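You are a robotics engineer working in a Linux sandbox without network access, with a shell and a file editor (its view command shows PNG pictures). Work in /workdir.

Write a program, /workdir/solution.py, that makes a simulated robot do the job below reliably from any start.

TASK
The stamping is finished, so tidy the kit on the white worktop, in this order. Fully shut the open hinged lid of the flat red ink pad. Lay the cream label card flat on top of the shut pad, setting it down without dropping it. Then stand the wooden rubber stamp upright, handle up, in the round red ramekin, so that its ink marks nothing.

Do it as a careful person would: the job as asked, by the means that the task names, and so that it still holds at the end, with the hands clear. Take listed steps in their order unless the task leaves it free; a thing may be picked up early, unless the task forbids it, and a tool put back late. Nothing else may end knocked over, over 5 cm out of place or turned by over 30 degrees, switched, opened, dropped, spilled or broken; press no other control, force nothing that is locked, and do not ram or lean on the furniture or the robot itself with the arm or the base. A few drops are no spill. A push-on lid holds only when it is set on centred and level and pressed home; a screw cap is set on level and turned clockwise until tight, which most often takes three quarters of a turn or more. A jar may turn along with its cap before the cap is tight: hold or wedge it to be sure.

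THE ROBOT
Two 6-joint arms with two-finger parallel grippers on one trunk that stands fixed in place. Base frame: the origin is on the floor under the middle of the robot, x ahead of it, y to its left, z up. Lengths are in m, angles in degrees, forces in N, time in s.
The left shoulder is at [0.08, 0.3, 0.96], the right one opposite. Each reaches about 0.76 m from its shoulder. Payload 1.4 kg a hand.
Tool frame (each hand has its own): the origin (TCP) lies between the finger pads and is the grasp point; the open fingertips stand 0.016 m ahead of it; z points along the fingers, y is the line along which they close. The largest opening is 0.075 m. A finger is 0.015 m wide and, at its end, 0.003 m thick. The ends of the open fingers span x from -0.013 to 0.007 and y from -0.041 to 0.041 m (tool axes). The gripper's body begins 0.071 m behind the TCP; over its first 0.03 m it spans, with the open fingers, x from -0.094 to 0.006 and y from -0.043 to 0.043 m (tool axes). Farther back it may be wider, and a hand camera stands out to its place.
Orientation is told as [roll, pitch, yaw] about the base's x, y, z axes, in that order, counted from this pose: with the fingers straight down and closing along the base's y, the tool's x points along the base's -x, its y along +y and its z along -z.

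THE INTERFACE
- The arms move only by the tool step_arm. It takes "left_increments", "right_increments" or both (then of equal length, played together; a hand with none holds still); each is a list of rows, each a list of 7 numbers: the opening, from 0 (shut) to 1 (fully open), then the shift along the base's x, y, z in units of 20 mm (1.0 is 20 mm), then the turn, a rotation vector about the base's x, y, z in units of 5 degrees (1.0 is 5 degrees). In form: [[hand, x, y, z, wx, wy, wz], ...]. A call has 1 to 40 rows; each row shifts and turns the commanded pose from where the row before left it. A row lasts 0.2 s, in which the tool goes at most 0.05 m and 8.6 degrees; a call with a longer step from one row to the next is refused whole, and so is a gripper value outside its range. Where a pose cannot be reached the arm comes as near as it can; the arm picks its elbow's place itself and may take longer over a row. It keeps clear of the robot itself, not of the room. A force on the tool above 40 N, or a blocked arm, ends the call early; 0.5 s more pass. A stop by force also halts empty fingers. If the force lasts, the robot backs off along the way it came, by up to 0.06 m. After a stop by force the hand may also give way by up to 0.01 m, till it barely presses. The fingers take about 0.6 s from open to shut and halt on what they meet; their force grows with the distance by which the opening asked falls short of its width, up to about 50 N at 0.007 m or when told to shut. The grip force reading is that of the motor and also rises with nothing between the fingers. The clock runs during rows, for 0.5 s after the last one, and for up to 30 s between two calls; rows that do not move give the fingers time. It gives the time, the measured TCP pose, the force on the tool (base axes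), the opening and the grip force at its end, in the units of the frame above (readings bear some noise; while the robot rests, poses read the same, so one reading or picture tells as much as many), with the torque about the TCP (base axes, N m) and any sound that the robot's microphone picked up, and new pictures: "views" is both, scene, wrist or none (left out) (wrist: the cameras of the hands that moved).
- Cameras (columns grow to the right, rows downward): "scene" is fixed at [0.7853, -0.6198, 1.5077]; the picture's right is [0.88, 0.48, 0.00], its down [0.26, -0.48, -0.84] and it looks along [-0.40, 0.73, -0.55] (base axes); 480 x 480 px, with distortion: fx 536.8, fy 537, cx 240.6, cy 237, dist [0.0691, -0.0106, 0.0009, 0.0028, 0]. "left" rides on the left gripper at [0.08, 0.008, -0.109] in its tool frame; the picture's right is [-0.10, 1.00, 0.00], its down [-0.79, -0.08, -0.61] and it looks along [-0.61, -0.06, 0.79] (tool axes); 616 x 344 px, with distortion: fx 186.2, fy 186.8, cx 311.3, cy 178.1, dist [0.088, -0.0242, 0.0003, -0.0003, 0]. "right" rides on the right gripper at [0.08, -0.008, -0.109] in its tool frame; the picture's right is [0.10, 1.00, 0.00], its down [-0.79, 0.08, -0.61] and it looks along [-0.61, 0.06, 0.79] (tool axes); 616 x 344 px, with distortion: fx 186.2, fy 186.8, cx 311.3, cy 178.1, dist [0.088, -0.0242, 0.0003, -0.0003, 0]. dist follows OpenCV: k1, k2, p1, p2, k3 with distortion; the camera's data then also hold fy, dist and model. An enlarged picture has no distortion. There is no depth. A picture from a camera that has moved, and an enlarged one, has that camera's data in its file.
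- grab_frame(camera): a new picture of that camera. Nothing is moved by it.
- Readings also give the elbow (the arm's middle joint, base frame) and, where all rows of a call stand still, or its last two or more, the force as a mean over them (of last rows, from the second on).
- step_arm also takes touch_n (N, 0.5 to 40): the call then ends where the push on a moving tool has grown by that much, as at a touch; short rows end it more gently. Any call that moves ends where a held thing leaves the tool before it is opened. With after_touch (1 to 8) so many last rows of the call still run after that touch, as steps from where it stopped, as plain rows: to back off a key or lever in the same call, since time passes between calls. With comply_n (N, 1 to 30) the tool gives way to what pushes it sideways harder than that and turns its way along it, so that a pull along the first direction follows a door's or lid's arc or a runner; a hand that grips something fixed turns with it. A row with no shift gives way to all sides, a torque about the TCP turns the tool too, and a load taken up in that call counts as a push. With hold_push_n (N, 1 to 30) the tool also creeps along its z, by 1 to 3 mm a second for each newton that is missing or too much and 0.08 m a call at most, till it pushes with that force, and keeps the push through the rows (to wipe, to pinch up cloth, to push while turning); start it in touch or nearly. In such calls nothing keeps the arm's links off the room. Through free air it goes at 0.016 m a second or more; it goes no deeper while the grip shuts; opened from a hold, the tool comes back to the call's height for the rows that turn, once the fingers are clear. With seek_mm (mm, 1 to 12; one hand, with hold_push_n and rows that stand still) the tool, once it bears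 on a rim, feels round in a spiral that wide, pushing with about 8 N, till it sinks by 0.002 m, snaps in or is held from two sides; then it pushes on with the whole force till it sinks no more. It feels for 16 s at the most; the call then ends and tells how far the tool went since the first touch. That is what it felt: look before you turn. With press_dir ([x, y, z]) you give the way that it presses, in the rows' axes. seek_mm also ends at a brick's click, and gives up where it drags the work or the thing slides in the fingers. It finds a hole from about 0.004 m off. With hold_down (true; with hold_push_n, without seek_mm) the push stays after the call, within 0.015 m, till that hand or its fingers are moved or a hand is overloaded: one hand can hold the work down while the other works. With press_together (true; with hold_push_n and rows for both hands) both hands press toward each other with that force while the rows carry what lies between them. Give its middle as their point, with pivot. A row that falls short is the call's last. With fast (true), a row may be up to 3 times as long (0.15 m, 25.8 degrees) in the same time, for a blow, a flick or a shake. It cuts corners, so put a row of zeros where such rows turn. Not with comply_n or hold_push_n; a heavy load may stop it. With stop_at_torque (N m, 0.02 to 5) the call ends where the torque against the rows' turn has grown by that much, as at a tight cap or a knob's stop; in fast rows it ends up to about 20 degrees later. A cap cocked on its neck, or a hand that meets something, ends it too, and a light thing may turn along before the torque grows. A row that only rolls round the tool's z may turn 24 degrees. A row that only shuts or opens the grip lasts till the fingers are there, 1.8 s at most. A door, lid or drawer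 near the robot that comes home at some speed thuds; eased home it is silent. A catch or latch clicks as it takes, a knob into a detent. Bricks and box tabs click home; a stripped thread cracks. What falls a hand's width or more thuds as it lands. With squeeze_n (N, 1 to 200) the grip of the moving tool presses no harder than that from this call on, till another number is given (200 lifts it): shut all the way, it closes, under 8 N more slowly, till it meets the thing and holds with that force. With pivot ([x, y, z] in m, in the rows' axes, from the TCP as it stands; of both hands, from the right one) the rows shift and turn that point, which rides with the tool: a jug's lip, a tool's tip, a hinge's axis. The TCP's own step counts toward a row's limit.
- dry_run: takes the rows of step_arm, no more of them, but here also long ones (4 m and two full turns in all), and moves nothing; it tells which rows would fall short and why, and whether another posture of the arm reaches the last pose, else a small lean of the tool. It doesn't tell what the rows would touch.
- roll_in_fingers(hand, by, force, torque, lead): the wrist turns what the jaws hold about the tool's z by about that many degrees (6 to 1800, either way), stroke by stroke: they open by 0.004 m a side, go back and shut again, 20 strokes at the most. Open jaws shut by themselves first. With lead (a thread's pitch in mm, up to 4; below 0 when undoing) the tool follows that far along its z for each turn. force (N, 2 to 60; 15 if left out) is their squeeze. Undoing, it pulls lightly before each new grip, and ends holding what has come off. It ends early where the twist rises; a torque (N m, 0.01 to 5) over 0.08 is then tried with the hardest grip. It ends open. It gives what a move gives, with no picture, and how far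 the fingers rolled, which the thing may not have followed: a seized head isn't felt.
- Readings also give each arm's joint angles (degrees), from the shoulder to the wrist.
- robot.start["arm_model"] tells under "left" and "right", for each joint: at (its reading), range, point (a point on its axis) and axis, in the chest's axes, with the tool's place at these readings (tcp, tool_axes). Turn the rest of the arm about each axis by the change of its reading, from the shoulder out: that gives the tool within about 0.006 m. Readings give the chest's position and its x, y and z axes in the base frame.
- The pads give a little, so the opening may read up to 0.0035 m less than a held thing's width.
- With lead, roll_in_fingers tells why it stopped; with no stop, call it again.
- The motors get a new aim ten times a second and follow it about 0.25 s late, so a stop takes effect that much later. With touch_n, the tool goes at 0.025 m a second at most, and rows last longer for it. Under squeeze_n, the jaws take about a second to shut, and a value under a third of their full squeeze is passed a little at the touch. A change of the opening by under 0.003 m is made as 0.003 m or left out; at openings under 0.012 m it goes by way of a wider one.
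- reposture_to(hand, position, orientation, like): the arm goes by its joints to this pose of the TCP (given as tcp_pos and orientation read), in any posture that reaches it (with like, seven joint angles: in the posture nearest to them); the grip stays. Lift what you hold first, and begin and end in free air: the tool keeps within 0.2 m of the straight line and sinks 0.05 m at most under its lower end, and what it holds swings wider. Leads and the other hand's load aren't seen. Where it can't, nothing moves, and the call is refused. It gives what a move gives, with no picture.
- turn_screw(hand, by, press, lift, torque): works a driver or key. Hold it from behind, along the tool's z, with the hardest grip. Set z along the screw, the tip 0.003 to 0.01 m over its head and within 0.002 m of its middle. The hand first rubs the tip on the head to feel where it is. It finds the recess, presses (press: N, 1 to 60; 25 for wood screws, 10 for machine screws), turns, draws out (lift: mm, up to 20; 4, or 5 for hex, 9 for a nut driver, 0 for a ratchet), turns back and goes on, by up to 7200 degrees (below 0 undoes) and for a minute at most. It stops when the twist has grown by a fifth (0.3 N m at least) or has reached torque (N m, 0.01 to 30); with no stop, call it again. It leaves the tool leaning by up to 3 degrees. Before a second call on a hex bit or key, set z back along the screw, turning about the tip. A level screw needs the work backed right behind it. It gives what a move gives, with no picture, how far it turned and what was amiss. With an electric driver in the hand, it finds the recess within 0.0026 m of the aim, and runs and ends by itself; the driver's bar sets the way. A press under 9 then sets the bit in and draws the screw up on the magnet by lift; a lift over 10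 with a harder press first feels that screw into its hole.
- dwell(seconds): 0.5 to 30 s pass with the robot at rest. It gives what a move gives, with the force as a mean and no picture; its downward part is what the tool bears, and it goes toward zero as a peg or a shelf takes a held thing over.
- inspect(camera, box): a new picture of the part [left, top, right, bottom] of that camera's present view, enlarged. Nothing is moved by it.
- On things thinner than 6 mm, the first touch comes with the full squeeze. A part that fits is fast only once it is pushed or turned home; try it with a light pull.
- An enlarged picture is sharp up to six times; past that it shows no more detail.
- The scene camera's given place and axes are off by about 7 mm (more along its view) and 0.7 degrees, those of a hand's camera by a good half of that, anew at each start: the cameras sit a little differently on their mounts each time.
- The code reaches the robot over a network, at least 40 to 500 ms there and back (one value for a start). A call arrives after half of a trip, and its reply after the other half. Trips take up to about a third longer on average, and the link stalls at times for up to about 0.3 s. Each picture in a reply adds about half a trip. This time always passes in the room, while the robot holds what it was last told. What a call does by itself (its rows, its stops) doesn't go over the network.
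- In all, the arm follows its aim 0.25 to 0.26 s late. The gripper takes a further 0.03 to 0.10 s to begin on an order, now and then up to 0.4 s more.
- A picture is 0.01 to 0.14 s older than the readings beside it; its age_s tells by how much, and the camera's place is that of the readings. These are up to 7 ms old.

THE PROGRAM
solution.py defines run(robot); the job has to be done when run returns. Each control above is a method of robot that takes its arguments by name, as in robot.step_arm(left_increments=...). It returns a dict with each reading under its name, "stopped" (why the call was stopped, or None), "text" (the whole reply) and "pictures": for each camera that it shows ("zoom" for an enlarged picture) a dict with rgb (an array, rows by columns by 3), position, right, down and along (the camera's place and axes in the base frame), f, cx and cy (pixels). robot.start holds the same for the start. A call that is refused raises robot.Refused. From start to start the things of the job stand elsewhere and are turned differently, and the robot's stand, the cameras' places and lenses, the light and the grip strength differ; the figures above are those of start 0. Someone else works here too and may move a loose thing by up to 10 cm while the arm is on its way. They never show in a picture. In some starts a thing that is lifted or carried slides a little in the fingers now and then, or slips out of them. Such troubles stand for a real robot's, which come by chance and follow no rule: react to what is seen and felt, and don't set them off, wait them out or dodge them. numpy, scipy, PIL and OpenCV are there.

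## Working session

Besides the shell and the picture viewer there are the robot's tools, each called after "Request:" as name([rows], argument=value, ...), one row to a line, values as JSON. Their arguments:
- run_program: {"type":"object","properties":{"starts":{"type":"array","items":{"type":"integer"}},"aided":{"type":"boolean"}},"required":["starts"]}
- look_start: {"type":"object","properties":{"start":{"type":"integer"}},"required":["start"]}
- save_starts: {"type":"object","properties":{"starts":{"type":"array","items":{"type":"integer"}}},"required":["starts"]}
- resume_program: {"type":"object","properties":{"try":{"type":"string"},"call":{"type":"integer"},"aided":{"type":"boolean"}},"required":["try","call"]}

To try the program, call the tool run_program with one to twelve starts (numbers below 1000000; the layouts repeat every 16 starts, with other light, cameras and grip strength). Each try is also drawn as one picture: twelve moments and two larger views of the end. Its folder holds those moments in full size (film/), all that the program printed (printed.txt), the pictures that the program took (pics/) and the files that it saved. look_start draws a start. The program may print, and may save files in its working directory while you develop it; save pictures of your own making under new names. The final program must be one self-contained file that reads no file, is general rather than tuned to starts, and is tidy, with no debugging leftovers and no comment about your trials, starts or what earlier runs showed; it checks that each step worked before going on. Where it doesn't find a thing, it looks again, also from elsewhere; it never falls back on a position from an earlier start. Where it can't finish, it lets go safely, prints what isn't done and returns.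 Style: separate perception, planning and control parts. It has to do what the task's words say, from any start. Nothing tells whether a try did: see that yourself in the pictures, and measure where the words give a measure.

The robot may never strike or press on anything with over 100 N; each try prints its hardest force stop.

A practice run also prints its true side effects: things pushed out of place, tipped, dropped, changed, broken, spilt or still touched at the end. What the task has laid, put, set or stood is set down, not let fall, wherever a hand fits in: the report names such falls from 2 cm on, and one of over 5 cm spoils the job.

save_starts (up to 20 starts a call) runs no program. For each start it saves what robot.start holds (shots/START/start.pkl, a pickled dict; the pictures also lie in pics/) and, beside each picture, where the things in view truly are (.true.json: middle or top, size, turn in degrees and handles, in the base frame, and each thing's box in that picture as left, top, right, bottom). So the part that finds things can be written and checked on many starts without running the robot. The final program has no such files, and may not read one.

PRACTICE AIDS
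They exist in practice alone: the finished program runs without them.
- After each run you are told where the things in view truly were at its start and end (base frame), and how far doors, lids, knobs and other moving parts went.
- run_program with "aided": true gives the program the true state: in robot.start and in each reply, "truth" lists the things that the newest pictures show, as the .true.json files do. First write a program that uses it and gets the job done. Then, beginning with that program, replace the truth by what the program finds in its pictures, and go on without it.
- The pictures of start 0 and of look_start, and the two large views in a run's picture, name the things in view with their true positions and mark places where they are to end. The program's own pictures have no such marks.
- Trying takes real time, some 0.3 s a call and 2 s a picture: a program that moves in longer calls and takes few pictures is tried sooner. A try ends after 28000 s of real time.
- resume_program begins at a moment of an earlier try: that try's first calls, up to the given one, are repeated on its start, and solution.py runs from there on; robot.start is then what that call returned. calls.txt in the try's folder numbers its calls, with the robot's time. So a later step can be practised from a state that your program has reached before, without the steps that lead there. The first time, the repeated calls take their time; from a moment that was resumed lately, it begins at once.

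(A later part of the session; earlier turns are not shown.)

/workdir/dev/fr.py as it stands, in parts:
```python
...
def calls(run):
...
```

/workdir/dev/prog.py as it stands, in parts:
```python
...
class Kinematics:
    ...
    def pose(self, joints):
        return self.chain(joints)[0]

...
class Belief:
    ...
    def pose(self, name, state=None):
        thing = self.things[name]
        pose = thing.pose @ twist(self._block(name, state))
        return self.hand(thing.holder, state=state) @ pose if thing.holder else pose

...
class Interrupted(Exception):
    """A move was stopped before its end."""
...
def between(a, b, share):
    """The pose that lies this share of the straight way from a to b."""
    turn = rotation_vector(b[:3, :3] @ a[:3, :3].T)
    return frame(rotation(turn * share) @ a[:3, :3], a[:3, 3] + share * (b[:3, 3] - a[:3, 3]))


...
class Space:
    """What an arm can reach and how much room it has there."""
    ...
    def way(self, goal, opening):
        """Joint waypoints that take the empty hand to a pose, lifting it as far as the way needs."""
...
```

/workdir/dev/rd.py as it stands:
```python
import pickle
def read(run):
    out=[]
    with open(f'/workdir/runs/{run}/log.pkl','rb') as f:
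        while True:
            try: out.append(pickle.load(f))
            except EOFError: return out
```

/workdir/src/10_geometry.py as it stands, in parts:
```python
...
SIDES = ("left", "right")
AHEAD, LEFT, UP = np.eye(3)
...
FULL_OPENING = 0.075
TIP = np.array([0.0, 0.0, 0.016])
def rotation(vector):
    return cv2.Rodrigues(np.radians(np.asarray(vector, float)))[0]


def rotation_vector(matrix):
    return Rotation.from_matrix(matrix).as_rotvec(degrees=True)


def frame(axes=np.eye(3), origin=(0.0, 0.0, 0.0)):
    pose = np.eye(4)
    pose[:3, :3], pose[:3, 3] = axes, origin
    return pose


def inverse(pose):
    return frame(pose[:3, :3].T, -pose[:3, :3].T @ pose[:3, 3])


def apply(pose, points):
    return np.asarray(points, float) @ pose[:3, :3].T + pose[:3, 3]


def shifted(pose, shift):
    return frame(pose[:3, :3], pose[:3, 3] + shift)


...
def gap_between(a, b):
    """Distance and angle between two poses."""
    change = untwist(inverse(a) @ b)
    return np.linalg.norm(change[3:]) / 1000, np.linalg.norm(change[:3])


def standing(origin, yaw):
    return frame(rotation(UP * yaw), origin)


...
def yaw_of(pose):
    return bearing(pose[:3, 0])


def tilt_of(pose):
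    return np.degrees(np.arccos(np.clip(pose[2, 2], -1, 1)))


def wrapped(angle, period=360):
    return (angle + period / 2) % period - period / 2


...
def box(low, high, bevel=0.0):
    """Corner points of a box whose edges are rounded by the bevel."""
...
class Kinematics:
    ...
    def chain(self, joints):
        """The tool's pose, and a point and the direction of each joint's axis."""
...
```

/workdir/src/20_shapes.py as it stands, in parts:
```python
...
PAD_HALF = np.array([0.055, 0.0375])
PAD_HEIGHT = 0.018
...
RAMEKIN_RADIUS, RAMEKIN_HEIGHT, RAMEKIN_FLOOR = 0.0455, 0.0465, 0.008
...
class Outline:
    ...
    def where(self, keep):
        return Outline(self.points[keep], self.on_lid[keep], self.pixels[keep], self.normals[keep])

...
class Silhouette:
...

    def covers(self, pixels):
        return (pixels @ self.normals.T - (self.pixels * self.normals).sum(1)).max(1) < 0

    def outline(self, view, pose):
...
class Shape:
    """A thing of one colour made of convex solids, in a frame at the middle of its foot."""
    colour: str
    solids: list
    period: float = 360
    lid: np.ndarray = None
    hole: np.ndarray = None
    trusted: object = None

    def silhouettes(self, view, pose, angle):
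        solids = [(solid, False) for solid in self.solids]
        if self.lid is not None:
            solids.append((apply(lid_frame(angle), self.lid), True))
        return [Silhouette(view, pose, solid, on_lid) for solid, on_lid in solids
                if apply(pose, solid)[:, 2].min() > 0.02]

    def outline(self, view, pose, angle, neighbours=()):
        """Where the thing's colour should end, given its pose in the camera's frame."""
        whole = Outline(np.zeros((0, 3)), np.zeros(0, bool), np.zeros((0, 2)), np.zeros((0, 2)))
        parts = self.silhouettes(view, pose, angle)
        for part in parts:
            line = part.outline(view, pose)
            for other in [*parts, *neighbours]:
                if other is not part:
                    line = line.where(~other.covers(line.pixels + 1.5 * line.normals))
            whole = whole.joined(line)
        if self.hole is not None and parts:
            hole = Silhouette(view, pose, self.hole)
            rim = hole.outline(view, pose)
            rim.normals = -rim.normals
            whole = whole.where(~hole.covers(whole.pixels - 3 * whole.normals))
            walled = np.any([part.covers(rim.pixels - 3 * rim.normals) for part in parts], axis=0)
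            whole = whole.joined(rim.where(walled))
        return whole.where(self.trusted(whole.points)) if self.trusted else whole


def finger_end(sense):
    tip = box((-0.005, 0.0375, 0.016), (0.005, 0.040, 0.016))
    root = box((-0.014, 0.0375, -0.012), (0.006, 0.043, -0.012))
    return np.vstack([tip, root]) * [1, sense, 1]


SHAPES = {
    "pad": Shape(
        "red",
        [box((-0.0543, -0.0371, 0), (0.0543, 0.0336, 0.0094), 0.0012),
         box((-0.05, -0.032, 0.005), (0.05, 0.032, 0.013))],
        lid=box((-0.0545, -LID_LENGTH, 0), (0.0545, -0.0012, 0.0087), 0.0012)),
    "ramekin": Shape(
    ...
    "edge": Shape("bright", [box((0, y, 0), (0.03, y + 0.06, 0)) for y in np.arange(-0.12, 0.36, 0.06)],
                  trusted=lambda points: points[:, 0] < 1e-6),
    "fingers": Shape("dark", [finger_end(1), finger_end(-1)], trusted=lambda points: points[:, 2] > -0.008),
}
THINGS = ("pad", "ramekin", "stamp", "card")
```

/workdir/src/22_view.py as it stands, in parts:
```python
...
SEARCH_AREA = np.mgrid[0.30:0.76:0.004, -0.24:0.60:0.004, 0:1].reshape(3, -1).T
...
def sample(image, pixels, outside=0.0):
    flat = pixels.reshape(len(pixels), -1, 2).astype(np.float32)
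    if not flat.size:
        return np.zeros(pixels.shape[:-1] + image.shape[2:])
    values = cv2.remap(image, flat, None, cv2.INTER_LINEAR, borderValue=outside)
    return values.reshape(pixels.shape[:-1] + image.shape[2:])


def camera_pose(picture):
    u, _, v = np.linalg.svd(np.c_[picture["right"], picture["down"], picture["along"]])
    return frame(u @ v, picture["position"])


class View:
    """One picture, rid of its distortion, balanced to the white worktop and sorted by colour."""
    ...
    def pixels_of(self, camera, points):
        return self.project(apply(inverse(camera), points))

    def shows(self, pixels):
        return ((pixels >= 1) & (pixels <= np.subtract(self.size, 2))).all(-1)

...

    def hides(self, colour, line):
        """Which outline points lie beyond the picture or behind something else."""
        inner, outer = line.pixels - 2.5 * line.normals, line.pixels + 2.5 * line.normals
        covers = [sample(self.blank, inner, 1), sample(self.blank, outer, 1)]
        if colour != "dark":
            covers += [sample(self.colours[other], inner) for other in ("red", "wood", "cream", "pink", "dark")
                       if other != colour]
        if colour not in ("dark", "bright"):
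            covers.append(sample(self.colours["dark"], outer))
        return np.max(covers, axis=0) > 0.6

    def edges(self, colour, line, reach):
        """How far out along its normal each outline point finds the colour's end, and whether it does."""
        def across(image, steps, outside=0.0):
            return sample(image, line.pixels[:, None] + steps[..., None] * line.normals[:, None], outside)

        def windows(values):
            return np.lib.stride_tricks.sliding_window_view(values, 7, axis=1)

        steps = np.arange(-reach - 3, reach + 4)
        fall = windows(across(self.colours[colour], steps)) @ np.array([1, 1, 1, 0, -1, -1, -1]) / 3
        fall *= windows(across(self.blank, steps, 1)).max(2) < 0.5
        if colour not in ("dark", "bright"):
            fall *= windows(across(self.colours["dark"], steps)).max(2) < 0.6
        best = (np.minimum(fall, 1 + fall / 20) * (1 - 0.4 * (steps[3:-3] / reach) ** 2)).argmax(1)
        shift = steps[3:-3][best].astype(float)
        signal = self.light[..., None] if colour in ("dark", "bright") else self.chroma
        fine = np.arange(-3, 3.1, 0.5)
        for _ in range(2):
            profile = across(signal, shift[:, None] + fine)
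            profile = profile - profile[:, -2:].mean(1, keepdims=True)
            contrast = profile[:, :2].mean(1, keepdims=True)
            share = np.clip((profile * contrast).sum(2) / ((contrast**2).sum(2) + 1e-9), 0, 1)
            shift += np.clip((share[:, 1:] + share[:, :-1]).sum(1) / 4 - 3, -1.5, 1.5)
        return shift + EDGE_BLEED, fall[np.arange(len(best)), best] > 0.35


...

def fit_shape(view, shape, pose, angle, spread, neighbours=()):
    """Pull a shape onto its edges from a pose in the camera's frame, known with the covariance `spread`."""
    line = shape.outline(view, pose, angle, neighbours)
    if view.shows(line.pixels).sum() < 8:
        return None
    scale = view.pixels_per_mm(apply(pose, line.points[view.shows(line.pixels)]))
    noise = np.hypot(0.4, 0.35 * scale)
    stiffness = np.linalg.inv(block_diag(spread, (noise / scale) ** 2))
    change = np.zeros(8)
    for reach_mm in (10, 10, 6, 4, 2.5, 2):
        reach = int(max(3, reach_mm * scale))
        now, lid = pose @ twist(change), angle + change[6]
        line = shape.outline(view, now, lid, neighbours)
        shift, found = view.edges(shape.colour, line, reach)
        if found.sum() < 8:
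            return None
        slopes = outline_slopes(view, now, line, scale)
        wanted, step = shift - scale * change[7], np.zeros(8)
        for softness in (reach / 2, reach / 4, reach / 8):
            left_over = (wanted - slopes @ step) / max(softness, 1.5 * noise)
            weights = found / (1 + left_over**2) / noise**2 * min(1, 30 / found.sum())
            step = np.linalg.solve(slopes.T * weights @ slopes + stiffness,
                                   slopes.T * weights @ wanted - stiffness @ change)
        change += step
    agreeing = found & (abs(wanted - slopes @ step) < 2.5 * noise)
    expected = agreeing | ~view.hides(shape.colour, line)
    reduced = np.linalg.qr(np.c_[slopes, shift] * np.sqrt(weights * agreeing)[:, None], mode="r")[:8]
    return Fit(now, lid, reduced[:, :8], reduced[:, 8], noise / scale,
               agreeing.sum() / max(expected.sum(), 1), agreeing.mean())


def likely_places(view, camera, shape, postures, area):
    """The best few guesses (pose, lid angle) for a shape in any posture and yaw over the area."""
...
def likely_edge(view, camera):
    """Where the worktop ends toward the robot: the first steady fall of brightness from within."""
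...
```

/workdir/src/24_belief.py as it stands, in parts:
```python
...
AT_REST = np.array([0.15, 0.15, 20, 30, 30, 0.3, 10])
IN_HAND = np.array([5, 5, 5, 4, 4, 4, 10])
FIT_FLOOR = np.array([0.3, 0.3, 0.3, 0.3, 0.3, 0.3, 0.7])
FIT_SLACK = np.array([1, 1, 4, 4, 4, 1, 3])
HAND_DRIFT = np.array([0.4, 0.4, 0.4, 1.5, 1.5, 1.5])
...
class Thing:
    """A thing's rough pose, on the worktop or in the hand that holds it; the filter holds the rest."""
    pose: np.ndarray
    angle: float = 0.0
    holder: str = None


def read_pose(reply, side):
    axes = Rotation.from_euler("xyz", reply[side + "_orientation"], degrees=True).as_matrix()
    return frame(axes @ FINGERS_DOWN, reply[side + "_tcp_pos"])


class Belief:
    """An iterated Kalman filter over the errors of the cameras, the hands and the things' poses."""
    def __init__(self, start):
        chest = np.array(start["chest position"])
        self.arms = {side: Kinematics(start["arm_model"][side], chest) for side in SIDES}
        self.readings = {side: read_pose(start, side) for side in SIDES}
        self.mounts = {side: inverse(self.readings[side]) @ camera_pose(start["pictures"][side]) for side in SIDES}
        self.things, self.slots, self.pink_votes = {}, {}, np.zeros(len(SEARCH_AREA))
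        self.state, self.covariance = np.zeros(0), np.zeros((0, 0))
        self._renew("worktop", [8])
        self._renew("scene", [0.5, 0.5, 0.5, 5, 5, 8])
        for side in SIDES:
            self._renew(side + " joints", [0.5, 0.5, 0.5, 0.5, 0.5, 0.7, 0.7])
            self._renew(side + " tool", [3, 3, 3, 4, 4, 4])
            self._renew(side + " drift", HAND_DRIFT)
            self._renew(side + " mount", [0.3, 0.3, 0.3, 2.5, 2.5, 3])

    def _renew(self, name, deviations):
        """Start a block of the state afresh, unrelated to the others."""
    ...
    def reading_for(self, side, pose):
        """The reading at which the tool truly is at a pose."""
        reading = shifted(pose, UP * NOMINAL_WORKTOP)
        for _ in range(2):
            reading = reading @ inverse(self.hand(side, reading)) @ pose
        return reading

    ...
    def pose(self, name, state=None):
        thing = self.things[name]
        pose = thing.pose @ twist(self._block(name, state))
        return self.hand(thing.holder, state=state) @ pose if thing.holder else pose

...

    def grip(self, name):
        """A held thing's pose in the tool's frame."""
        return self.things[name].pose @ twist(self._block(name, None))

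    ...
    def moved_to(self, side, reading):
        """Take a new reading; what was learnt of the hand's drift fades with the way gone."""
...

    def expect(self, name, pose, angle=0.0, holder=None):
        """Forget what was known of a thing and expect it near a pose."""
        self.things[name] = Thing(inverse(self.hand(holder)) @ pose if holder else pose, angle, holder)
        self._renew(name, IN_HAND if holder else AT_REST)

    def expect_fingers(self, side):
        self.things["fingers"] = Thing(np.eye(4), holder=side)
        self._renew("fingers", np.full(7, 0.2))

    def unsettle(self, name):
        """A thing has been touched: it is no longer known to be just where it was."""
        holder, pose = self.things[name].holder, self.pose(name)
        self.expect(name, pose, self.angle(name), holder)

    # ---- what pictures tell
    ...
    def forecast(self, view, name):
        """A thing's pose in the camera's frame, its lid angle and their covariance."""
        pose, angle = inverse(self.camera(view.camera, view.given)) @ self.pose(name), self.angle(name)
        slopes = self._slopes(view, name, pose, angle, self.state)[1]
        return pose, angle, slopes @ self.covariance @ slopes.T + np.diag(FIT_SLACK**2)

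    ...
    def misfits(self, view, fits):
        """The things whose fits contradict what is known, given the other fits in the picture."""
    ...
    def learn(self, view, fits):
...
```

View /workdir/pics/a.png

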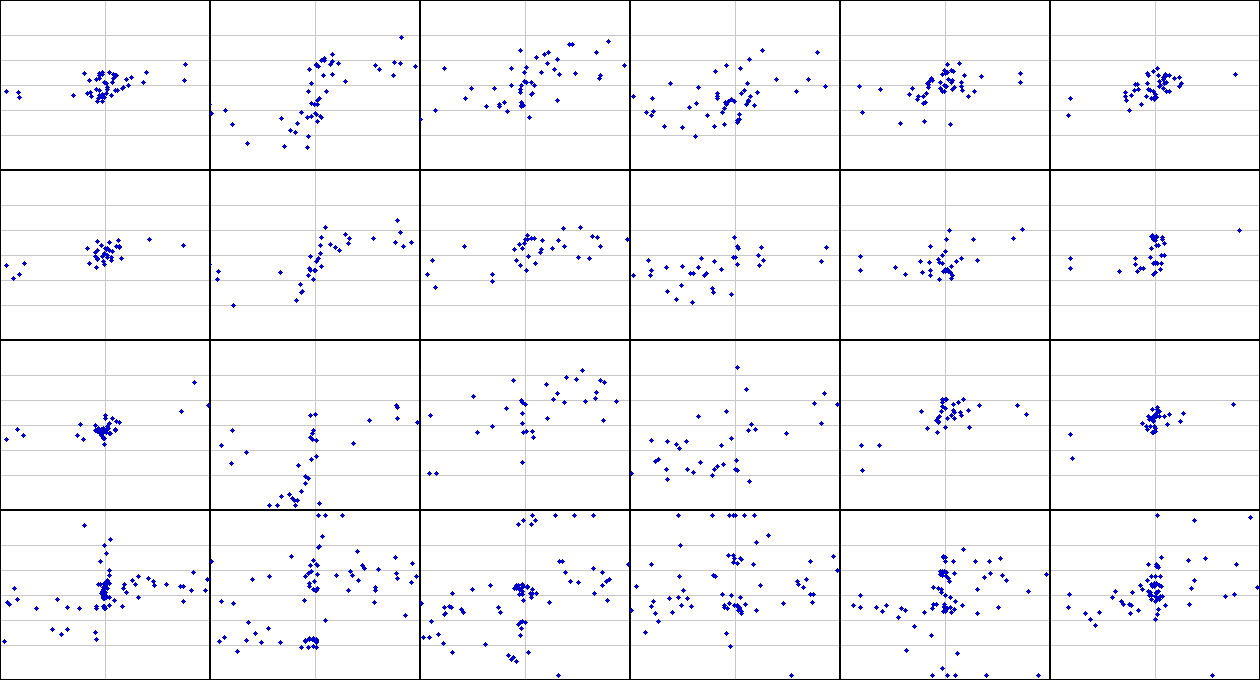

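```bash
cd /workdir && cat > dev/fr2.py <<'EOF'
from fr import *
F=np.array([0.2,0.55,0.5,0.4,0.3,0.3])
for run,lim in (('010_start2',99),('010_start8',99),('010_start14',99)):
    C,b=calls(run); C=[c for c in C if c[1]=='left']
    for al in (0,0.3,0.6):
        lag=np.array([-F,F]); E=[[] for _ in range(6)]; Z=[]
        for n,s,Q,q0,q,r in C:
            e6=np.zeros(6)
            for j in range(6):
                obs=Q[-1,j]-q[j]; d=q[j]-q0[j]; k=int(d>0)
                if np.ptp(Q[:,j])<abs(Q[-1,j]-Q[0,j])+.05 and abs(d)>.15:
                    E[j].append(obs-lag[k,j]); e6[j]=obs-lag[k,j]; lag[k,j]+=al*(obs-lag[k,j])
                elif al: lag[1,j]=max(lag[1,j],obs); lag[0,j]=min(lag[0,j],obs)
            if (abs(q-q0)[1:4]>.15).all(): Z.append((b.arms['left'].pose(q+e6)[:3,3]-b.arms['left'].pose(q)[:3,3])*1000)
        print(run,al,[round(float(np.sqrt(np.mean(np.square(e)))),2) for e in E],np.sqrt(np.mean(np.square(Z),0)).round(1))
EOF
python3 dev/fr2.py
```

```text
010_start2 0 [0.17, 0.3, 0.37, 0.41, 0.29, 0.21] [1.6 1.1 3.2]
010_start2 0.3 [0.18, 0.22, 0.39, 0.41, 0.32, 0.19] [1.6 1.2 2.9]
010_start2 0.6 [0.19, 0.22, 0.38, 0.4, 0.3, 0.18] [1.5 1.3 2.4]
010_start8 0 [0.16, 0.28, 0.34, 0.3, 0.21, 0.15] [1.2 0.7 3. ]
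010_start8 0.3 [0.16, 0.23, 0.27, 0.25, 0.24, 0.17] [1.  0.8 2.1]
010_start8 0.6 [0.17, 0.23, 0.27, 0.25, 0.24, 0.19] [1.1 0.9 2.1]
010_start14 0 [0.24, 0.71, 0.45, 0.48, 0.27, 0.22] [1.  0.5 5. ]
010_start14 0.3 [0.26, 0.46, 0.48, 0.49, 0.32, 0.23] [1.2 0.6 3.6]
010_start14 0.6 [0.27, 0.39, 0.5, 0.45, 0.31, 0.24] [1.1 0.6 3.3]
```

```bash
cd /workdir && python3 - <<'EOF'
def sub(f,pairs):
    s=open(f).read()
    for a,b in pairs:
        assert s.count(a)==1,(f,a,s.count(a))
        s=s.replace(a,b)
    open(f,'w').write(s)
sub('src/10_geometry.py',[('''def wrapped(''','''def righting(pose):
    """The least turn that brings a pose's z axis upright."""
    axis = np.cross(pose[:3, 2], UP)
    return rotation(axis / max(np.linalg.norm(axis), 1e-9) * tilt_of(pose))


def wrapped(''')])
sub('src/20_shapes.py',[
('''    def covers(self, pixels):
        return (pixels @ self.normals.T - (self.pixels * self.normals).sum(1)).max(1) < 0''',
'''    def covers(self, pixels, margin=0):
        return (pixels @ self.normals.T - (self.pixels * self.normals).sum(1)).max(1) < margin'''),
('''    trusted: object = None
''','''    trusted: object = None
    covered_by: tuple = ("dark",)
'''),
('''    def outline(self, view, pose, angle, neighbours=()):
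        """Where the thing's colour should end, given its pose in the camera's frame."""''',
'''    def outline(self, view, pose, angle, screens=()):
        """Where the thing's colour should end, given its pose in the camera's frame and what hides it."""'''),
("for other in [*parts, *neighbours]:","for other in parts:"),
('''        return whole.where(self.trusted''','''        for screen in screens:
            whole = whole.where(~screen.covers(whole.pixels, margin=3))
        return whole.where(self.trusted'''),
('''    tip = box((-0.005, 0.0375, 0.016), (0.005, 0.040, 0.016))
    root = box((-0.014, 0.0375, -0.012), (0.006, 0.043, -0.012))
    return np.vstack([tip, root]) * [1, sense, 1]''',
'''    face = [(-0.0058, 0.0169), (-0.0179, 0.0036), (-0.0281, -0.012), (0.006, -0.012), (0.0055, 0.0169)]
    back = [(0.0055, 0.0405, 0.0169), (0.006, 0.0452, -0.012)]
    return np.array([(x, FULL_OPENING / 2, z) for x, z in face] + back) * [1, sense, 1]'''),
('''0.0087), 0.0012)),''','''0.0087), 0.0012),
        covered_by=("dark", "cream")),'''),
('''trusted=lambda points: points[:, 0] < 1e-6),''','''trusted=lambda points: points[:, 0] < 1e-6, covered_by=()),'''),
('''    "fingers": Shape("dark", [finger_end(1), finger_end(-1)], trusted=lambda points: points[:, 2] > -0.008),''',
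'''    "fingers": Shape("dark", [finger_end(1), finger_end(-1)],
                     trusted=lambda points: points[:, 2] > -0.008, covered_by=()),'''),
])
sub('src/22_view.py',[
('''    def hides(self, colour, line):''','''    def hides(self, shape, line):'''),
('''        if colour != "dark":
            covers += [sample(self.colours[other], inner) for other in ("red", "wood", "cream", "pink", "dark")
                       if other != colour]
        if colour not in ("dark", "bright"):
            covers.append(sample(self.colours["dark"], outer))
''','''        if shape.colour != "dark":
            covers += [sample(self.colours[other], inner) for other in ("red", "wood", "cream", "pink", "dark")
                       if other != shape.colour]
        covers += [sample(self.colours[other], outer) for other in shape.covered_by]
'''),
("def edges(self, colour, line, reach):","def edges(self, shape, line, reach):"),
("across(self.colours[colour], steps)","across(self.colours[shape.colour], steps)"),
('''        if colour not in ("dark", "bright"):
            fall *= windows(across(self.colours["dark"], steps)).max(2) < 0.6
''','''        for other in shape.covered_by:
            fall *= windows(across(self.colours[other], steps)).max(2) < 0.6
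'''),
('if colour in ("dark", "bright") else','if shape.colour in ("dark", "bright") else'),
("angle, spread, neighbours=()):","angle, spread, screens=()):"),
("pose, angle, neighbours)","pose, angle, screens)"),
("now, lid, neighbours)","now, lid, screens)"),
("view.edges(shape.colour, line, reach)","view.edges(shape, line, reach)"),
("view.hides(shape.colour, line)","view.hides(shape, line)"),
])
sub('src/24_belief.py',[
('''IN_HAND = np.array([5, 5, 5, 4, 4, 4, 10])
''','''IN_HAND = np.array([5, 5, 5, 4, 4, 4, 10])
ASKEW = np.array([8, 8, 20, 15, 15, 6, 10])
'''),
('''    """A thing's rough pose, on the worktop or in the hand that holds it; the filter holds the rest."""
    pose: np.ndarray
    angle: float = 0.0
    holder: str = None
''','''    """A thing's rough pose, on the worktop or in the hand that holds it; the filter holds the rest."""
    pose: np.ndarray
    angle: float = 0.0
    holder: str = None
    askew: bool = False
'''),
("[0.3, 0.3, 0.3, 2.5, 2.5, 3]","[0.25, 0.25, 0.25, 2.4, 2.4, 4.5]"),
('''    def expect(self, name, pose, angle=0.0, holder=None):
        """Forget what was known of a thing and expect it near a pose."""
        self.things[name] = Thing(inverse(self.hand(holder)) @ pose if holder else pose, angle, holder)
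        self._renew(name, IN_HAND if holder else AT_REST)
''','''    def expect(self, name, pose, angle=0.0, holder=None, askew=False):
        """Forget what was known of a thing and expect it near a pose; a lid at 0 degrees is latched."""
        self.things[name] = Thing(inverse(self.hand(holder)) @ pose if holder else pose, angle, holder, askew)
        deviations = IN_HAND if holder else ASKEW if askew else AT_REST
        self._renew(name, deviations if angle else np.r_[deviations[:6], 0.1])
'''),
('''        holder, pose = self.things[name].holder, self.pose(name)
        self.expect(name, pose, self.angle(name), holder)
''','''        thing = self.things[name]
        self.expect(name, self.pose(name), thing.angle and self.angle(name), thing.holder, thing.askew)
'''),
('''    def grip(self, name):''','''    def holder(self, name):
        return self.things[name].holder if name in self.things else None

    def grip(self, name):'''),
])
EOF
cat > src/26_eyes.py <<'EOF'
# ======================================================================================
# Perception: looking
# ======================================================================================

NOTABLE_SHIFT, NOTABLE_TURN = 0.005, 6
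SEARCH_RADIUS = 0.18


class Eyes:
    """Takes pictures, finds the things in them and keeps the belief up to date."""

    def __init__(self, robot):
        self.robot, self.belief = robot, Belief(robot.start)
        self.cameras = {name: robot.start["pictures"][name] for name in ("scene", *SIDES)}
        self.fingers_seen, self.moved = set(), set()

    def look(self, camera, sought=()):
        """Study a whole picture; returns the names of the things seen."""
        self.cameras[camera] = self.robot.grab_frame(camera=camera)["pictures"][camera]
        return self.study(View(camera, self.cameras[camera]), sought)

    def zoom(self, camera, place, sought=(), half_width=0.14):
        """Study an enlarged picture of the surroundings of a place, if the camera has it in view."""
        view = self._enlarged(camera, place, half_width)
        return self.study(view, sought) if view else set()

    def measure_fingers(self, side):
        """Find a hand's open fingertips in its picture: they tell how its camera is mounted."""
        if side in self.fingers_seen:
            return
        view = self._enlarged(side, apply(self.belief.hand(side), (-0.006, 0, 0.006)), 0.034)
        self.belief.expect_fingers(side)
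        fit = self._fit(view, "fingers", "fingers")
        if fit and fit.coverage > 0.85 and not self.belief.misfits(view, {"fingers": fit}):
            self.belief.learn(view, {"fingers": fit})
            self.fingers_seen.add(side)

    def _enlarged(self, camera, place, half_width):
        belief, lens = self.belief, self.cameras[camera]
        given = camera_pose(lens) if camera == "scene" else belief.readings[camera] @ belief.mounts[camera]
        x, y, depth = apply(inverse(belief.camera(camera, given)), place)
        size = np.array(lens["rgb"].shape[1::-1])
        pixel = np.array([x, y]) / max(depth, 1e-3) * lens["f"] + (lens["cx"], lens["cy"])
        if depth < 0.05 or (pixel < 0).any() or (pixel > size).any():
            return None
        window = size * min(1, 2 * half_width * lens["f"] / depth / size.min())
        corner = np.clip(pixel - window / 2, 0, size - window)
        reply = self.robot.inspect(camera=camera, box=[int(v) for v in (*corner, *(corner + window))])
        return View(camera, reply["pictures"]["zoom"])

    def study(self, view, sought=()):
        """Follow the known things in a view and search it for those that are sought or missing."""
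        belief, fits, guesses = self.belief, {}, {}
        camera = belief.camera(view.camera, view.given)
        over_worktop = camera[0, 3] > (belief.place("edge")[0] if "edge" in belief.things else 0.40)
        for name in (*THINGS, "edge") if over_worktop else THINGS:
            fit = self._fit(view, name, name) if name in belief.things else None
            due = name in THINGS and name in belief.things and view.shows(view.pixels_of(camera, belief.place(name)))
            if (name in sought or due) and not (fit and fit.agreement > 0.85 and fit.coverage > 0.5):
                found, guess = self._search(view, name, 0.5 if name in sought else 0.7)
                if found and not (fit and fit.coverage * fit.agreement > found.coverage * found.agreement - 0.1):
                    fit, guesses[name] = found, guess
            if fit and fit.agreement > 0.7 and fit.coverage > 0.3:
                fits[name] = fit
        seen = self._take_in(view, fits, guesses)
        pink = cv2.erode(view.colours["pink"], np.ones((3, 3)))
        belief.pink_votes += sample(pink, view.pixels_of(camera, SEARCH_AREA)) > 0.7
        return seen

    def _take_in(self, view, fits, guesses):
        """Learn from the fits; a thing that is new or plainly elsewhere is placed afresh."""
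        belief = self.belief
        known = {name: fit for name, fit in fits.items() if name in belief.things}
        odd = belief.misfits(view, known)
        belief.learn(view, {name: fit for name, fit in known.items() if name not in odd})
        fresh = {name: fit for name, fit in fits.items() if name not in known or name in odd and fit.coverage > 0.5}
        before = {name: belief.pose(name) for name in fresh if name in known}
        for name in fresh:
            if name in guesses:
                belief.expect(name, *guesses[name])
            else:
                belief.unsettle(name)
        belief.learn(view, fresh)
        for name, pose in before.items():
            distance, turn = gap_between(pose, belief.pose(name))
            if distance > NOTABLE_SHIFT or turn > NOTABLE_TURN and name != "ramekin":
                self.moved.add(name)
        return set(fits) - (set(odd) - set(fresh))

    def _fit(self, view, name, slot):
        """Fit a thing's shape, starting from where the belief has it under the slot's name."""
        belief, shape = self.belief, SHAPES[name]
        camera, place = belief.camera(view.camera, view.given), belief.place(slot)

        def screens(other):
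            rise = belief.place(other)[2] - place[2]
            nearer = np.linalg.norm(belief.place(other) - camera[:3, 3]) < np.linalg.norm(place - camera[:3, 3])
            return SHAPES[other].colour == shape.colour or (rise > 0 if abs(rise) > 0.004 else nearer)

        others = [other for other in THINGS if name != "fingers" and other != name and other in belief.things]
        parts = [part for other in filter(screens, others)
                 for part in SHAPES[other].silhouettes(view, inverse(camera) @ belief.pose(other), belief.angle(other))]
        return fit_shape(view, shape, *belief.forecast(view, slot), parts)

    def _search(self, view, name, coverage):
        """The best convincing fit anywhere that the thing can be, and the guess that led to it."""
        best = (None, None)
        for guess in self._guesses(view, name):
            self.belief.expect("guess", *guess)
            fit = self._fit(view, name, "guess")
            if (fit and fit.agreement > 0.78 and fit.coverage > (best[0].coverage if best[0] else coverage)
                    and not self.belief.misfits(view, {"guess": fit})):
                best = (fit, guess)
        return best

    def _guesses(self, view, name):
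        """Poses, each with a lid angle and a holder, from which to try a fit."""
        belief, known = self.belief, self.belief.things.get(name)
        camera = belief.camera(view.camera, view.given)
        if name == "edge":
            return likely_edge(view, camera)
        if known and known.holder:
            hand = belief.hand(known.holder)
            return [(shifted(hand @ frame(rotation(LEFT * turn)) @ belief.grip(name), -UP * sunk), 0, known.holder)
                    for turn in (0, -14, 14) for sunk in (0, 0.008)]
        angles = (0,) if name != "pad" or known and not known.angle else (92, 2, 60, 125) if known else (92, 2)
        guesses = likely_places(view, camera, SHAPES[name], [(np.eye(4), angle) for angle in angles], self._area(name))
        for number, (pose, angle) in enumerate(guesses):
            if known and angle < 45:
                turn = yaw_of(belief.pose(name)) - yaw_of(pose)
                guesses[number] = pose @ standing((0, 0, 0), turn - wrapped(turn, min(SHAPES[name].period, 180))), angle
        return guesses

    def _area(self, name):
        """The places where a thing may stand, each at the height of what is there to stand on."""
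        belief, area = self.belief, SEARCH_AREA.copy()
        if "edge" in belief.things:
            area = area[apply(inverse(belief.pose("edge")), area)[:, 0] > -0.008]
        if name in belief.things:
            area = area[np.linalg.norm(area[:, :2] - belief.place(name)[:2], axis=1) < SEARCH_RADIUS]
        if name == "card" and "pad" in belief.things and belief.angle("pad") < 45:
            area[(abs(apply(inverse(belief.pose("pad")), area)[:, :2]) < PAD_HALF).all(1), 2] = PAD_HEIGHT
        if name == "stamp" and "ramekin" in belief.things:
            area[np.linalg.norm(area - belief.place("ramekin"), axis=1) < 0.03, 2] = RAMEKIN_FLOOR
        return area


EOF
cat > src/40_control.py <<'EOF'
# ======================================================================================
# Control
# ======================================================================================

JOINT_STIFFNESS = np.array([80, 80, 80, 10, 10, 10])  # N m per radian
USUAL_LAG = np.array([0.2, 0.55, 0.5, 0.4, 0.3, 0.3])  # degrees that a moving joint trails its command
LARGEST_LAG = 2.2


class Arm:
    """Moves one soft arm: it leads each joint by the lag that it has shown and by the load that it is to bear."""

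    def __init__(self, robot, belief, side):
        self.robot, self.belief, self.side, self.model = robot, belief, side, belief.arms[side]
        self.opening, self.width, self.clicked = FULL_OPENING, FULL_OPENING, False
        self.lag = np.array([-USUAL_LAG, USUAL_LAG])
        self.start_afresh()

    @property
    def pose(self):
        return self.belief.hand(self.side)

    @property
    def tip(self):
        return apply(self.pose, TIP)

    @property
    def aimed(self):
        return self.belief.hand(self.side, self.model.pose(self.target))

    def start_afresh(self):
        """Take the present reading for the robot's command, which is unknown after a stop."""
        self.command, self.target, self.lead = self.belief.readings[self.side], self._read_joints(), np.zeros(6)

    def _read_joints(self):
        return self.model.joints(self.belief.readings[self.side])

    def _joints_for(self, pose):
        return self.model.joints(self.belief.reading_for(self.side, pose))

    def _aim(self, joints, push=0.0):
        """The joint command that brings the arm to these angles with the tips pushing down so hard."""
        self.lead = np.clip(self.lead + 2 * (joints - self.target), *self.lag)
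        self.target = joints
        tool, points, ways = self.model.chain(joints)
        torques = (np.cross(apply(tool, TIP) - points, -UP * push) * ways).sum(1)
        aim = joints + self.lead + np.degrees(torques / JOINT_STIFFNESS)
        return np.clip(aim, self.model.low - (0, 0, 6, 0, 0, 0) + 1, self.model.high - 1)

    def _play(self, aims, openings=None, **options):
        """Send joint commands as rows, split where a step would be too long."""
        rows = []
        for aim, opening in zip(aims, [self.opening] * len(aims) if openings is None else openings):
            goal = self.model.pose(aim)
            shift = goal[:3, 3] - self.command[:3, 3]
            turn = rotation_vector(goal[:3, :3] @ self.command[:3, :3].T)
            count = int(max(np.linalg.norm(shift) / 0.04, np.linalg.norm(turn) / 8)) + 1
            rows += [np.r_[opening / FULL_OPENING, shift / count / 0.02, turn / count / 5].tolist()] * count
            self.command, self.opening = goal, opening
        for first in range(0, len(rows), 40):
            reply = self.robot.step_arm(**{self.side + "_increments": rows[first:first + 40]}, **options)
            for side in SIDES:
                self.belief.moved_to(side, read_pose(reply, side))
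            self.width = reply[self.side + "_grip_width"]
            self.clicked |= "click" in str(reply.get("heard"))
            if reply["stopped"] or any("out of reach" in key for key in reply):
                self.start_afresh()
                raise Interrupted(reply["stopped"] or "the arm fell short")

    def _play_free(self, targets):
        """Move through free air and learn how far each joint trails in the direction that it last went."""
        before, aims = self._read_joints(), [self._aim(joints) for joints in targets]
        self._play(aims + aims[-1:])
        now = self._read_joints()
        trail = np.clip(aims[-1] - now, -LARGEST_LAG, LARGEST_LAG)
        went = np.array([before - now, now - before]) > 0.15
        self.lag += 0.6 * (trail - self.lag) * (went & np.isclose(self.lead, self.lag))
        self.lag = np.array([np.min([*self.lag, trail], axis=0), np.max([*self.lag, trail], axis=0)])

    def _line(self, start, goal, step):
        distance, turn = gap_between(start, goal)
        count = int(max(distance / step, turn / min(7, 400 * step))) + 1
        return [self._joints_for(between(start, goal, k / count)) for k in range(1, count + 1)]

    def _lines(self, poses, step):
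        return [joints for ends in zip([self.aimed, *poses], poses) for joints in self._line(*ends, step)]

    def travel(self, goal, opening):
        """Take the empty hand to a pose through free air."""
        self.opening, targets = opening, [self.target]
        for waypoint in Space(self.belief, self.side).way(goal, opening):
            distance, turn = gap_between(self.model.pose(targets[-1]), self.model.pose(waypoint))
            count = int(max(distance / 0.03, turn / 7, abs(waypoint - targets[-1]).max() / 6)) + 1
            targets += list(np.linspace(targets[-1], waypoint, count + 1)[1:])
        self._play_free(targets[1:])

    def glide(self, *poses, step=0.015):
        """Move through poses on straight lines in free air, so far a row."""
        self._play_free(self._lines(poses, step))

    def brush(self, *poses, step=0.006):
        """Move through poses on straight lines where the hand may touch something."""
        aims = [self._aim(joints) for joints in self._lines(poses, step)]
        self._play(aims + aims[-1:])

    def settle(self, pose, step=0.015, tolerance=0.0015):
        """Move to a pose and lead the joints on till the readings agree with it."""
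        self.glide(pose, step=step)
        for _ in range(5):
            distance, turn = gap_between(self.pose, pose)
            if distance < tolerance and turn < 0.8:
                break
            error = self.target - self._read_joints()
            self.lead = np.select([error < -0.06, error > 0.06], list(self.lag), self.lead)
            self._play_free([self.target])

    def grip(self, opening, rows=1, toward=None, **options):
        """Open or shut the fingers over so many rows, moving toward a pose meanwhile if one is given."""
        start, shares = self.aimed, np.r_[np.linspace(0, 1, rows + 1)[1:], 1, 1]
        aims = [self._aim(self.target if toward is None else self._joints_for(between(start, toward, share)))
                for share in shares]
        self._play(aims, np.interp(shares, (0, 1), (min(self.opening, self.width), opening)), **options)

    def wait(self, seconds):
        self._play([self._aim(self.target)] * int(seconds * 5))

    def press(self, pose, force):
        """Bring the fingertips to a pose close by and push down there."""
        joints = self._joints_for(pose)
        self._play([self._aim(joints, force * share) for share in (0.4, 0.8, 1, 1)])

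    def slide(self, shift, force, tolerance=0.0015):
        """Draw the pressing fingertips along a level shift; returns how far they went."""
        start, wanted = self.tip, shift
        for _ in range(6):
            aims = [self._aim(joints, force) for joints in self._lines([shifted(self.aimed, wanted)], 0.008)]
            self._play(aims + aims[-1:])
            wanted = (start + shift - self.tip) * (1, 1, 0)
            if np.linalg.norm(wanted) < tolerance:
                break
            wanted *= min(0.8, 0.02 / np.linalg.norm(wanted))
        return (self.tip - start) * (1, 1, 0)

    def lift_off(self, height):
        """Take the load off without moving the fingertips, then raise them."""
        self.target, self.lead = self._read_joints(), np.zeros(6)
        self.glide(shifted(self.pose, UP * height), step=0.01)


EOF
```

```text
(no output)
```

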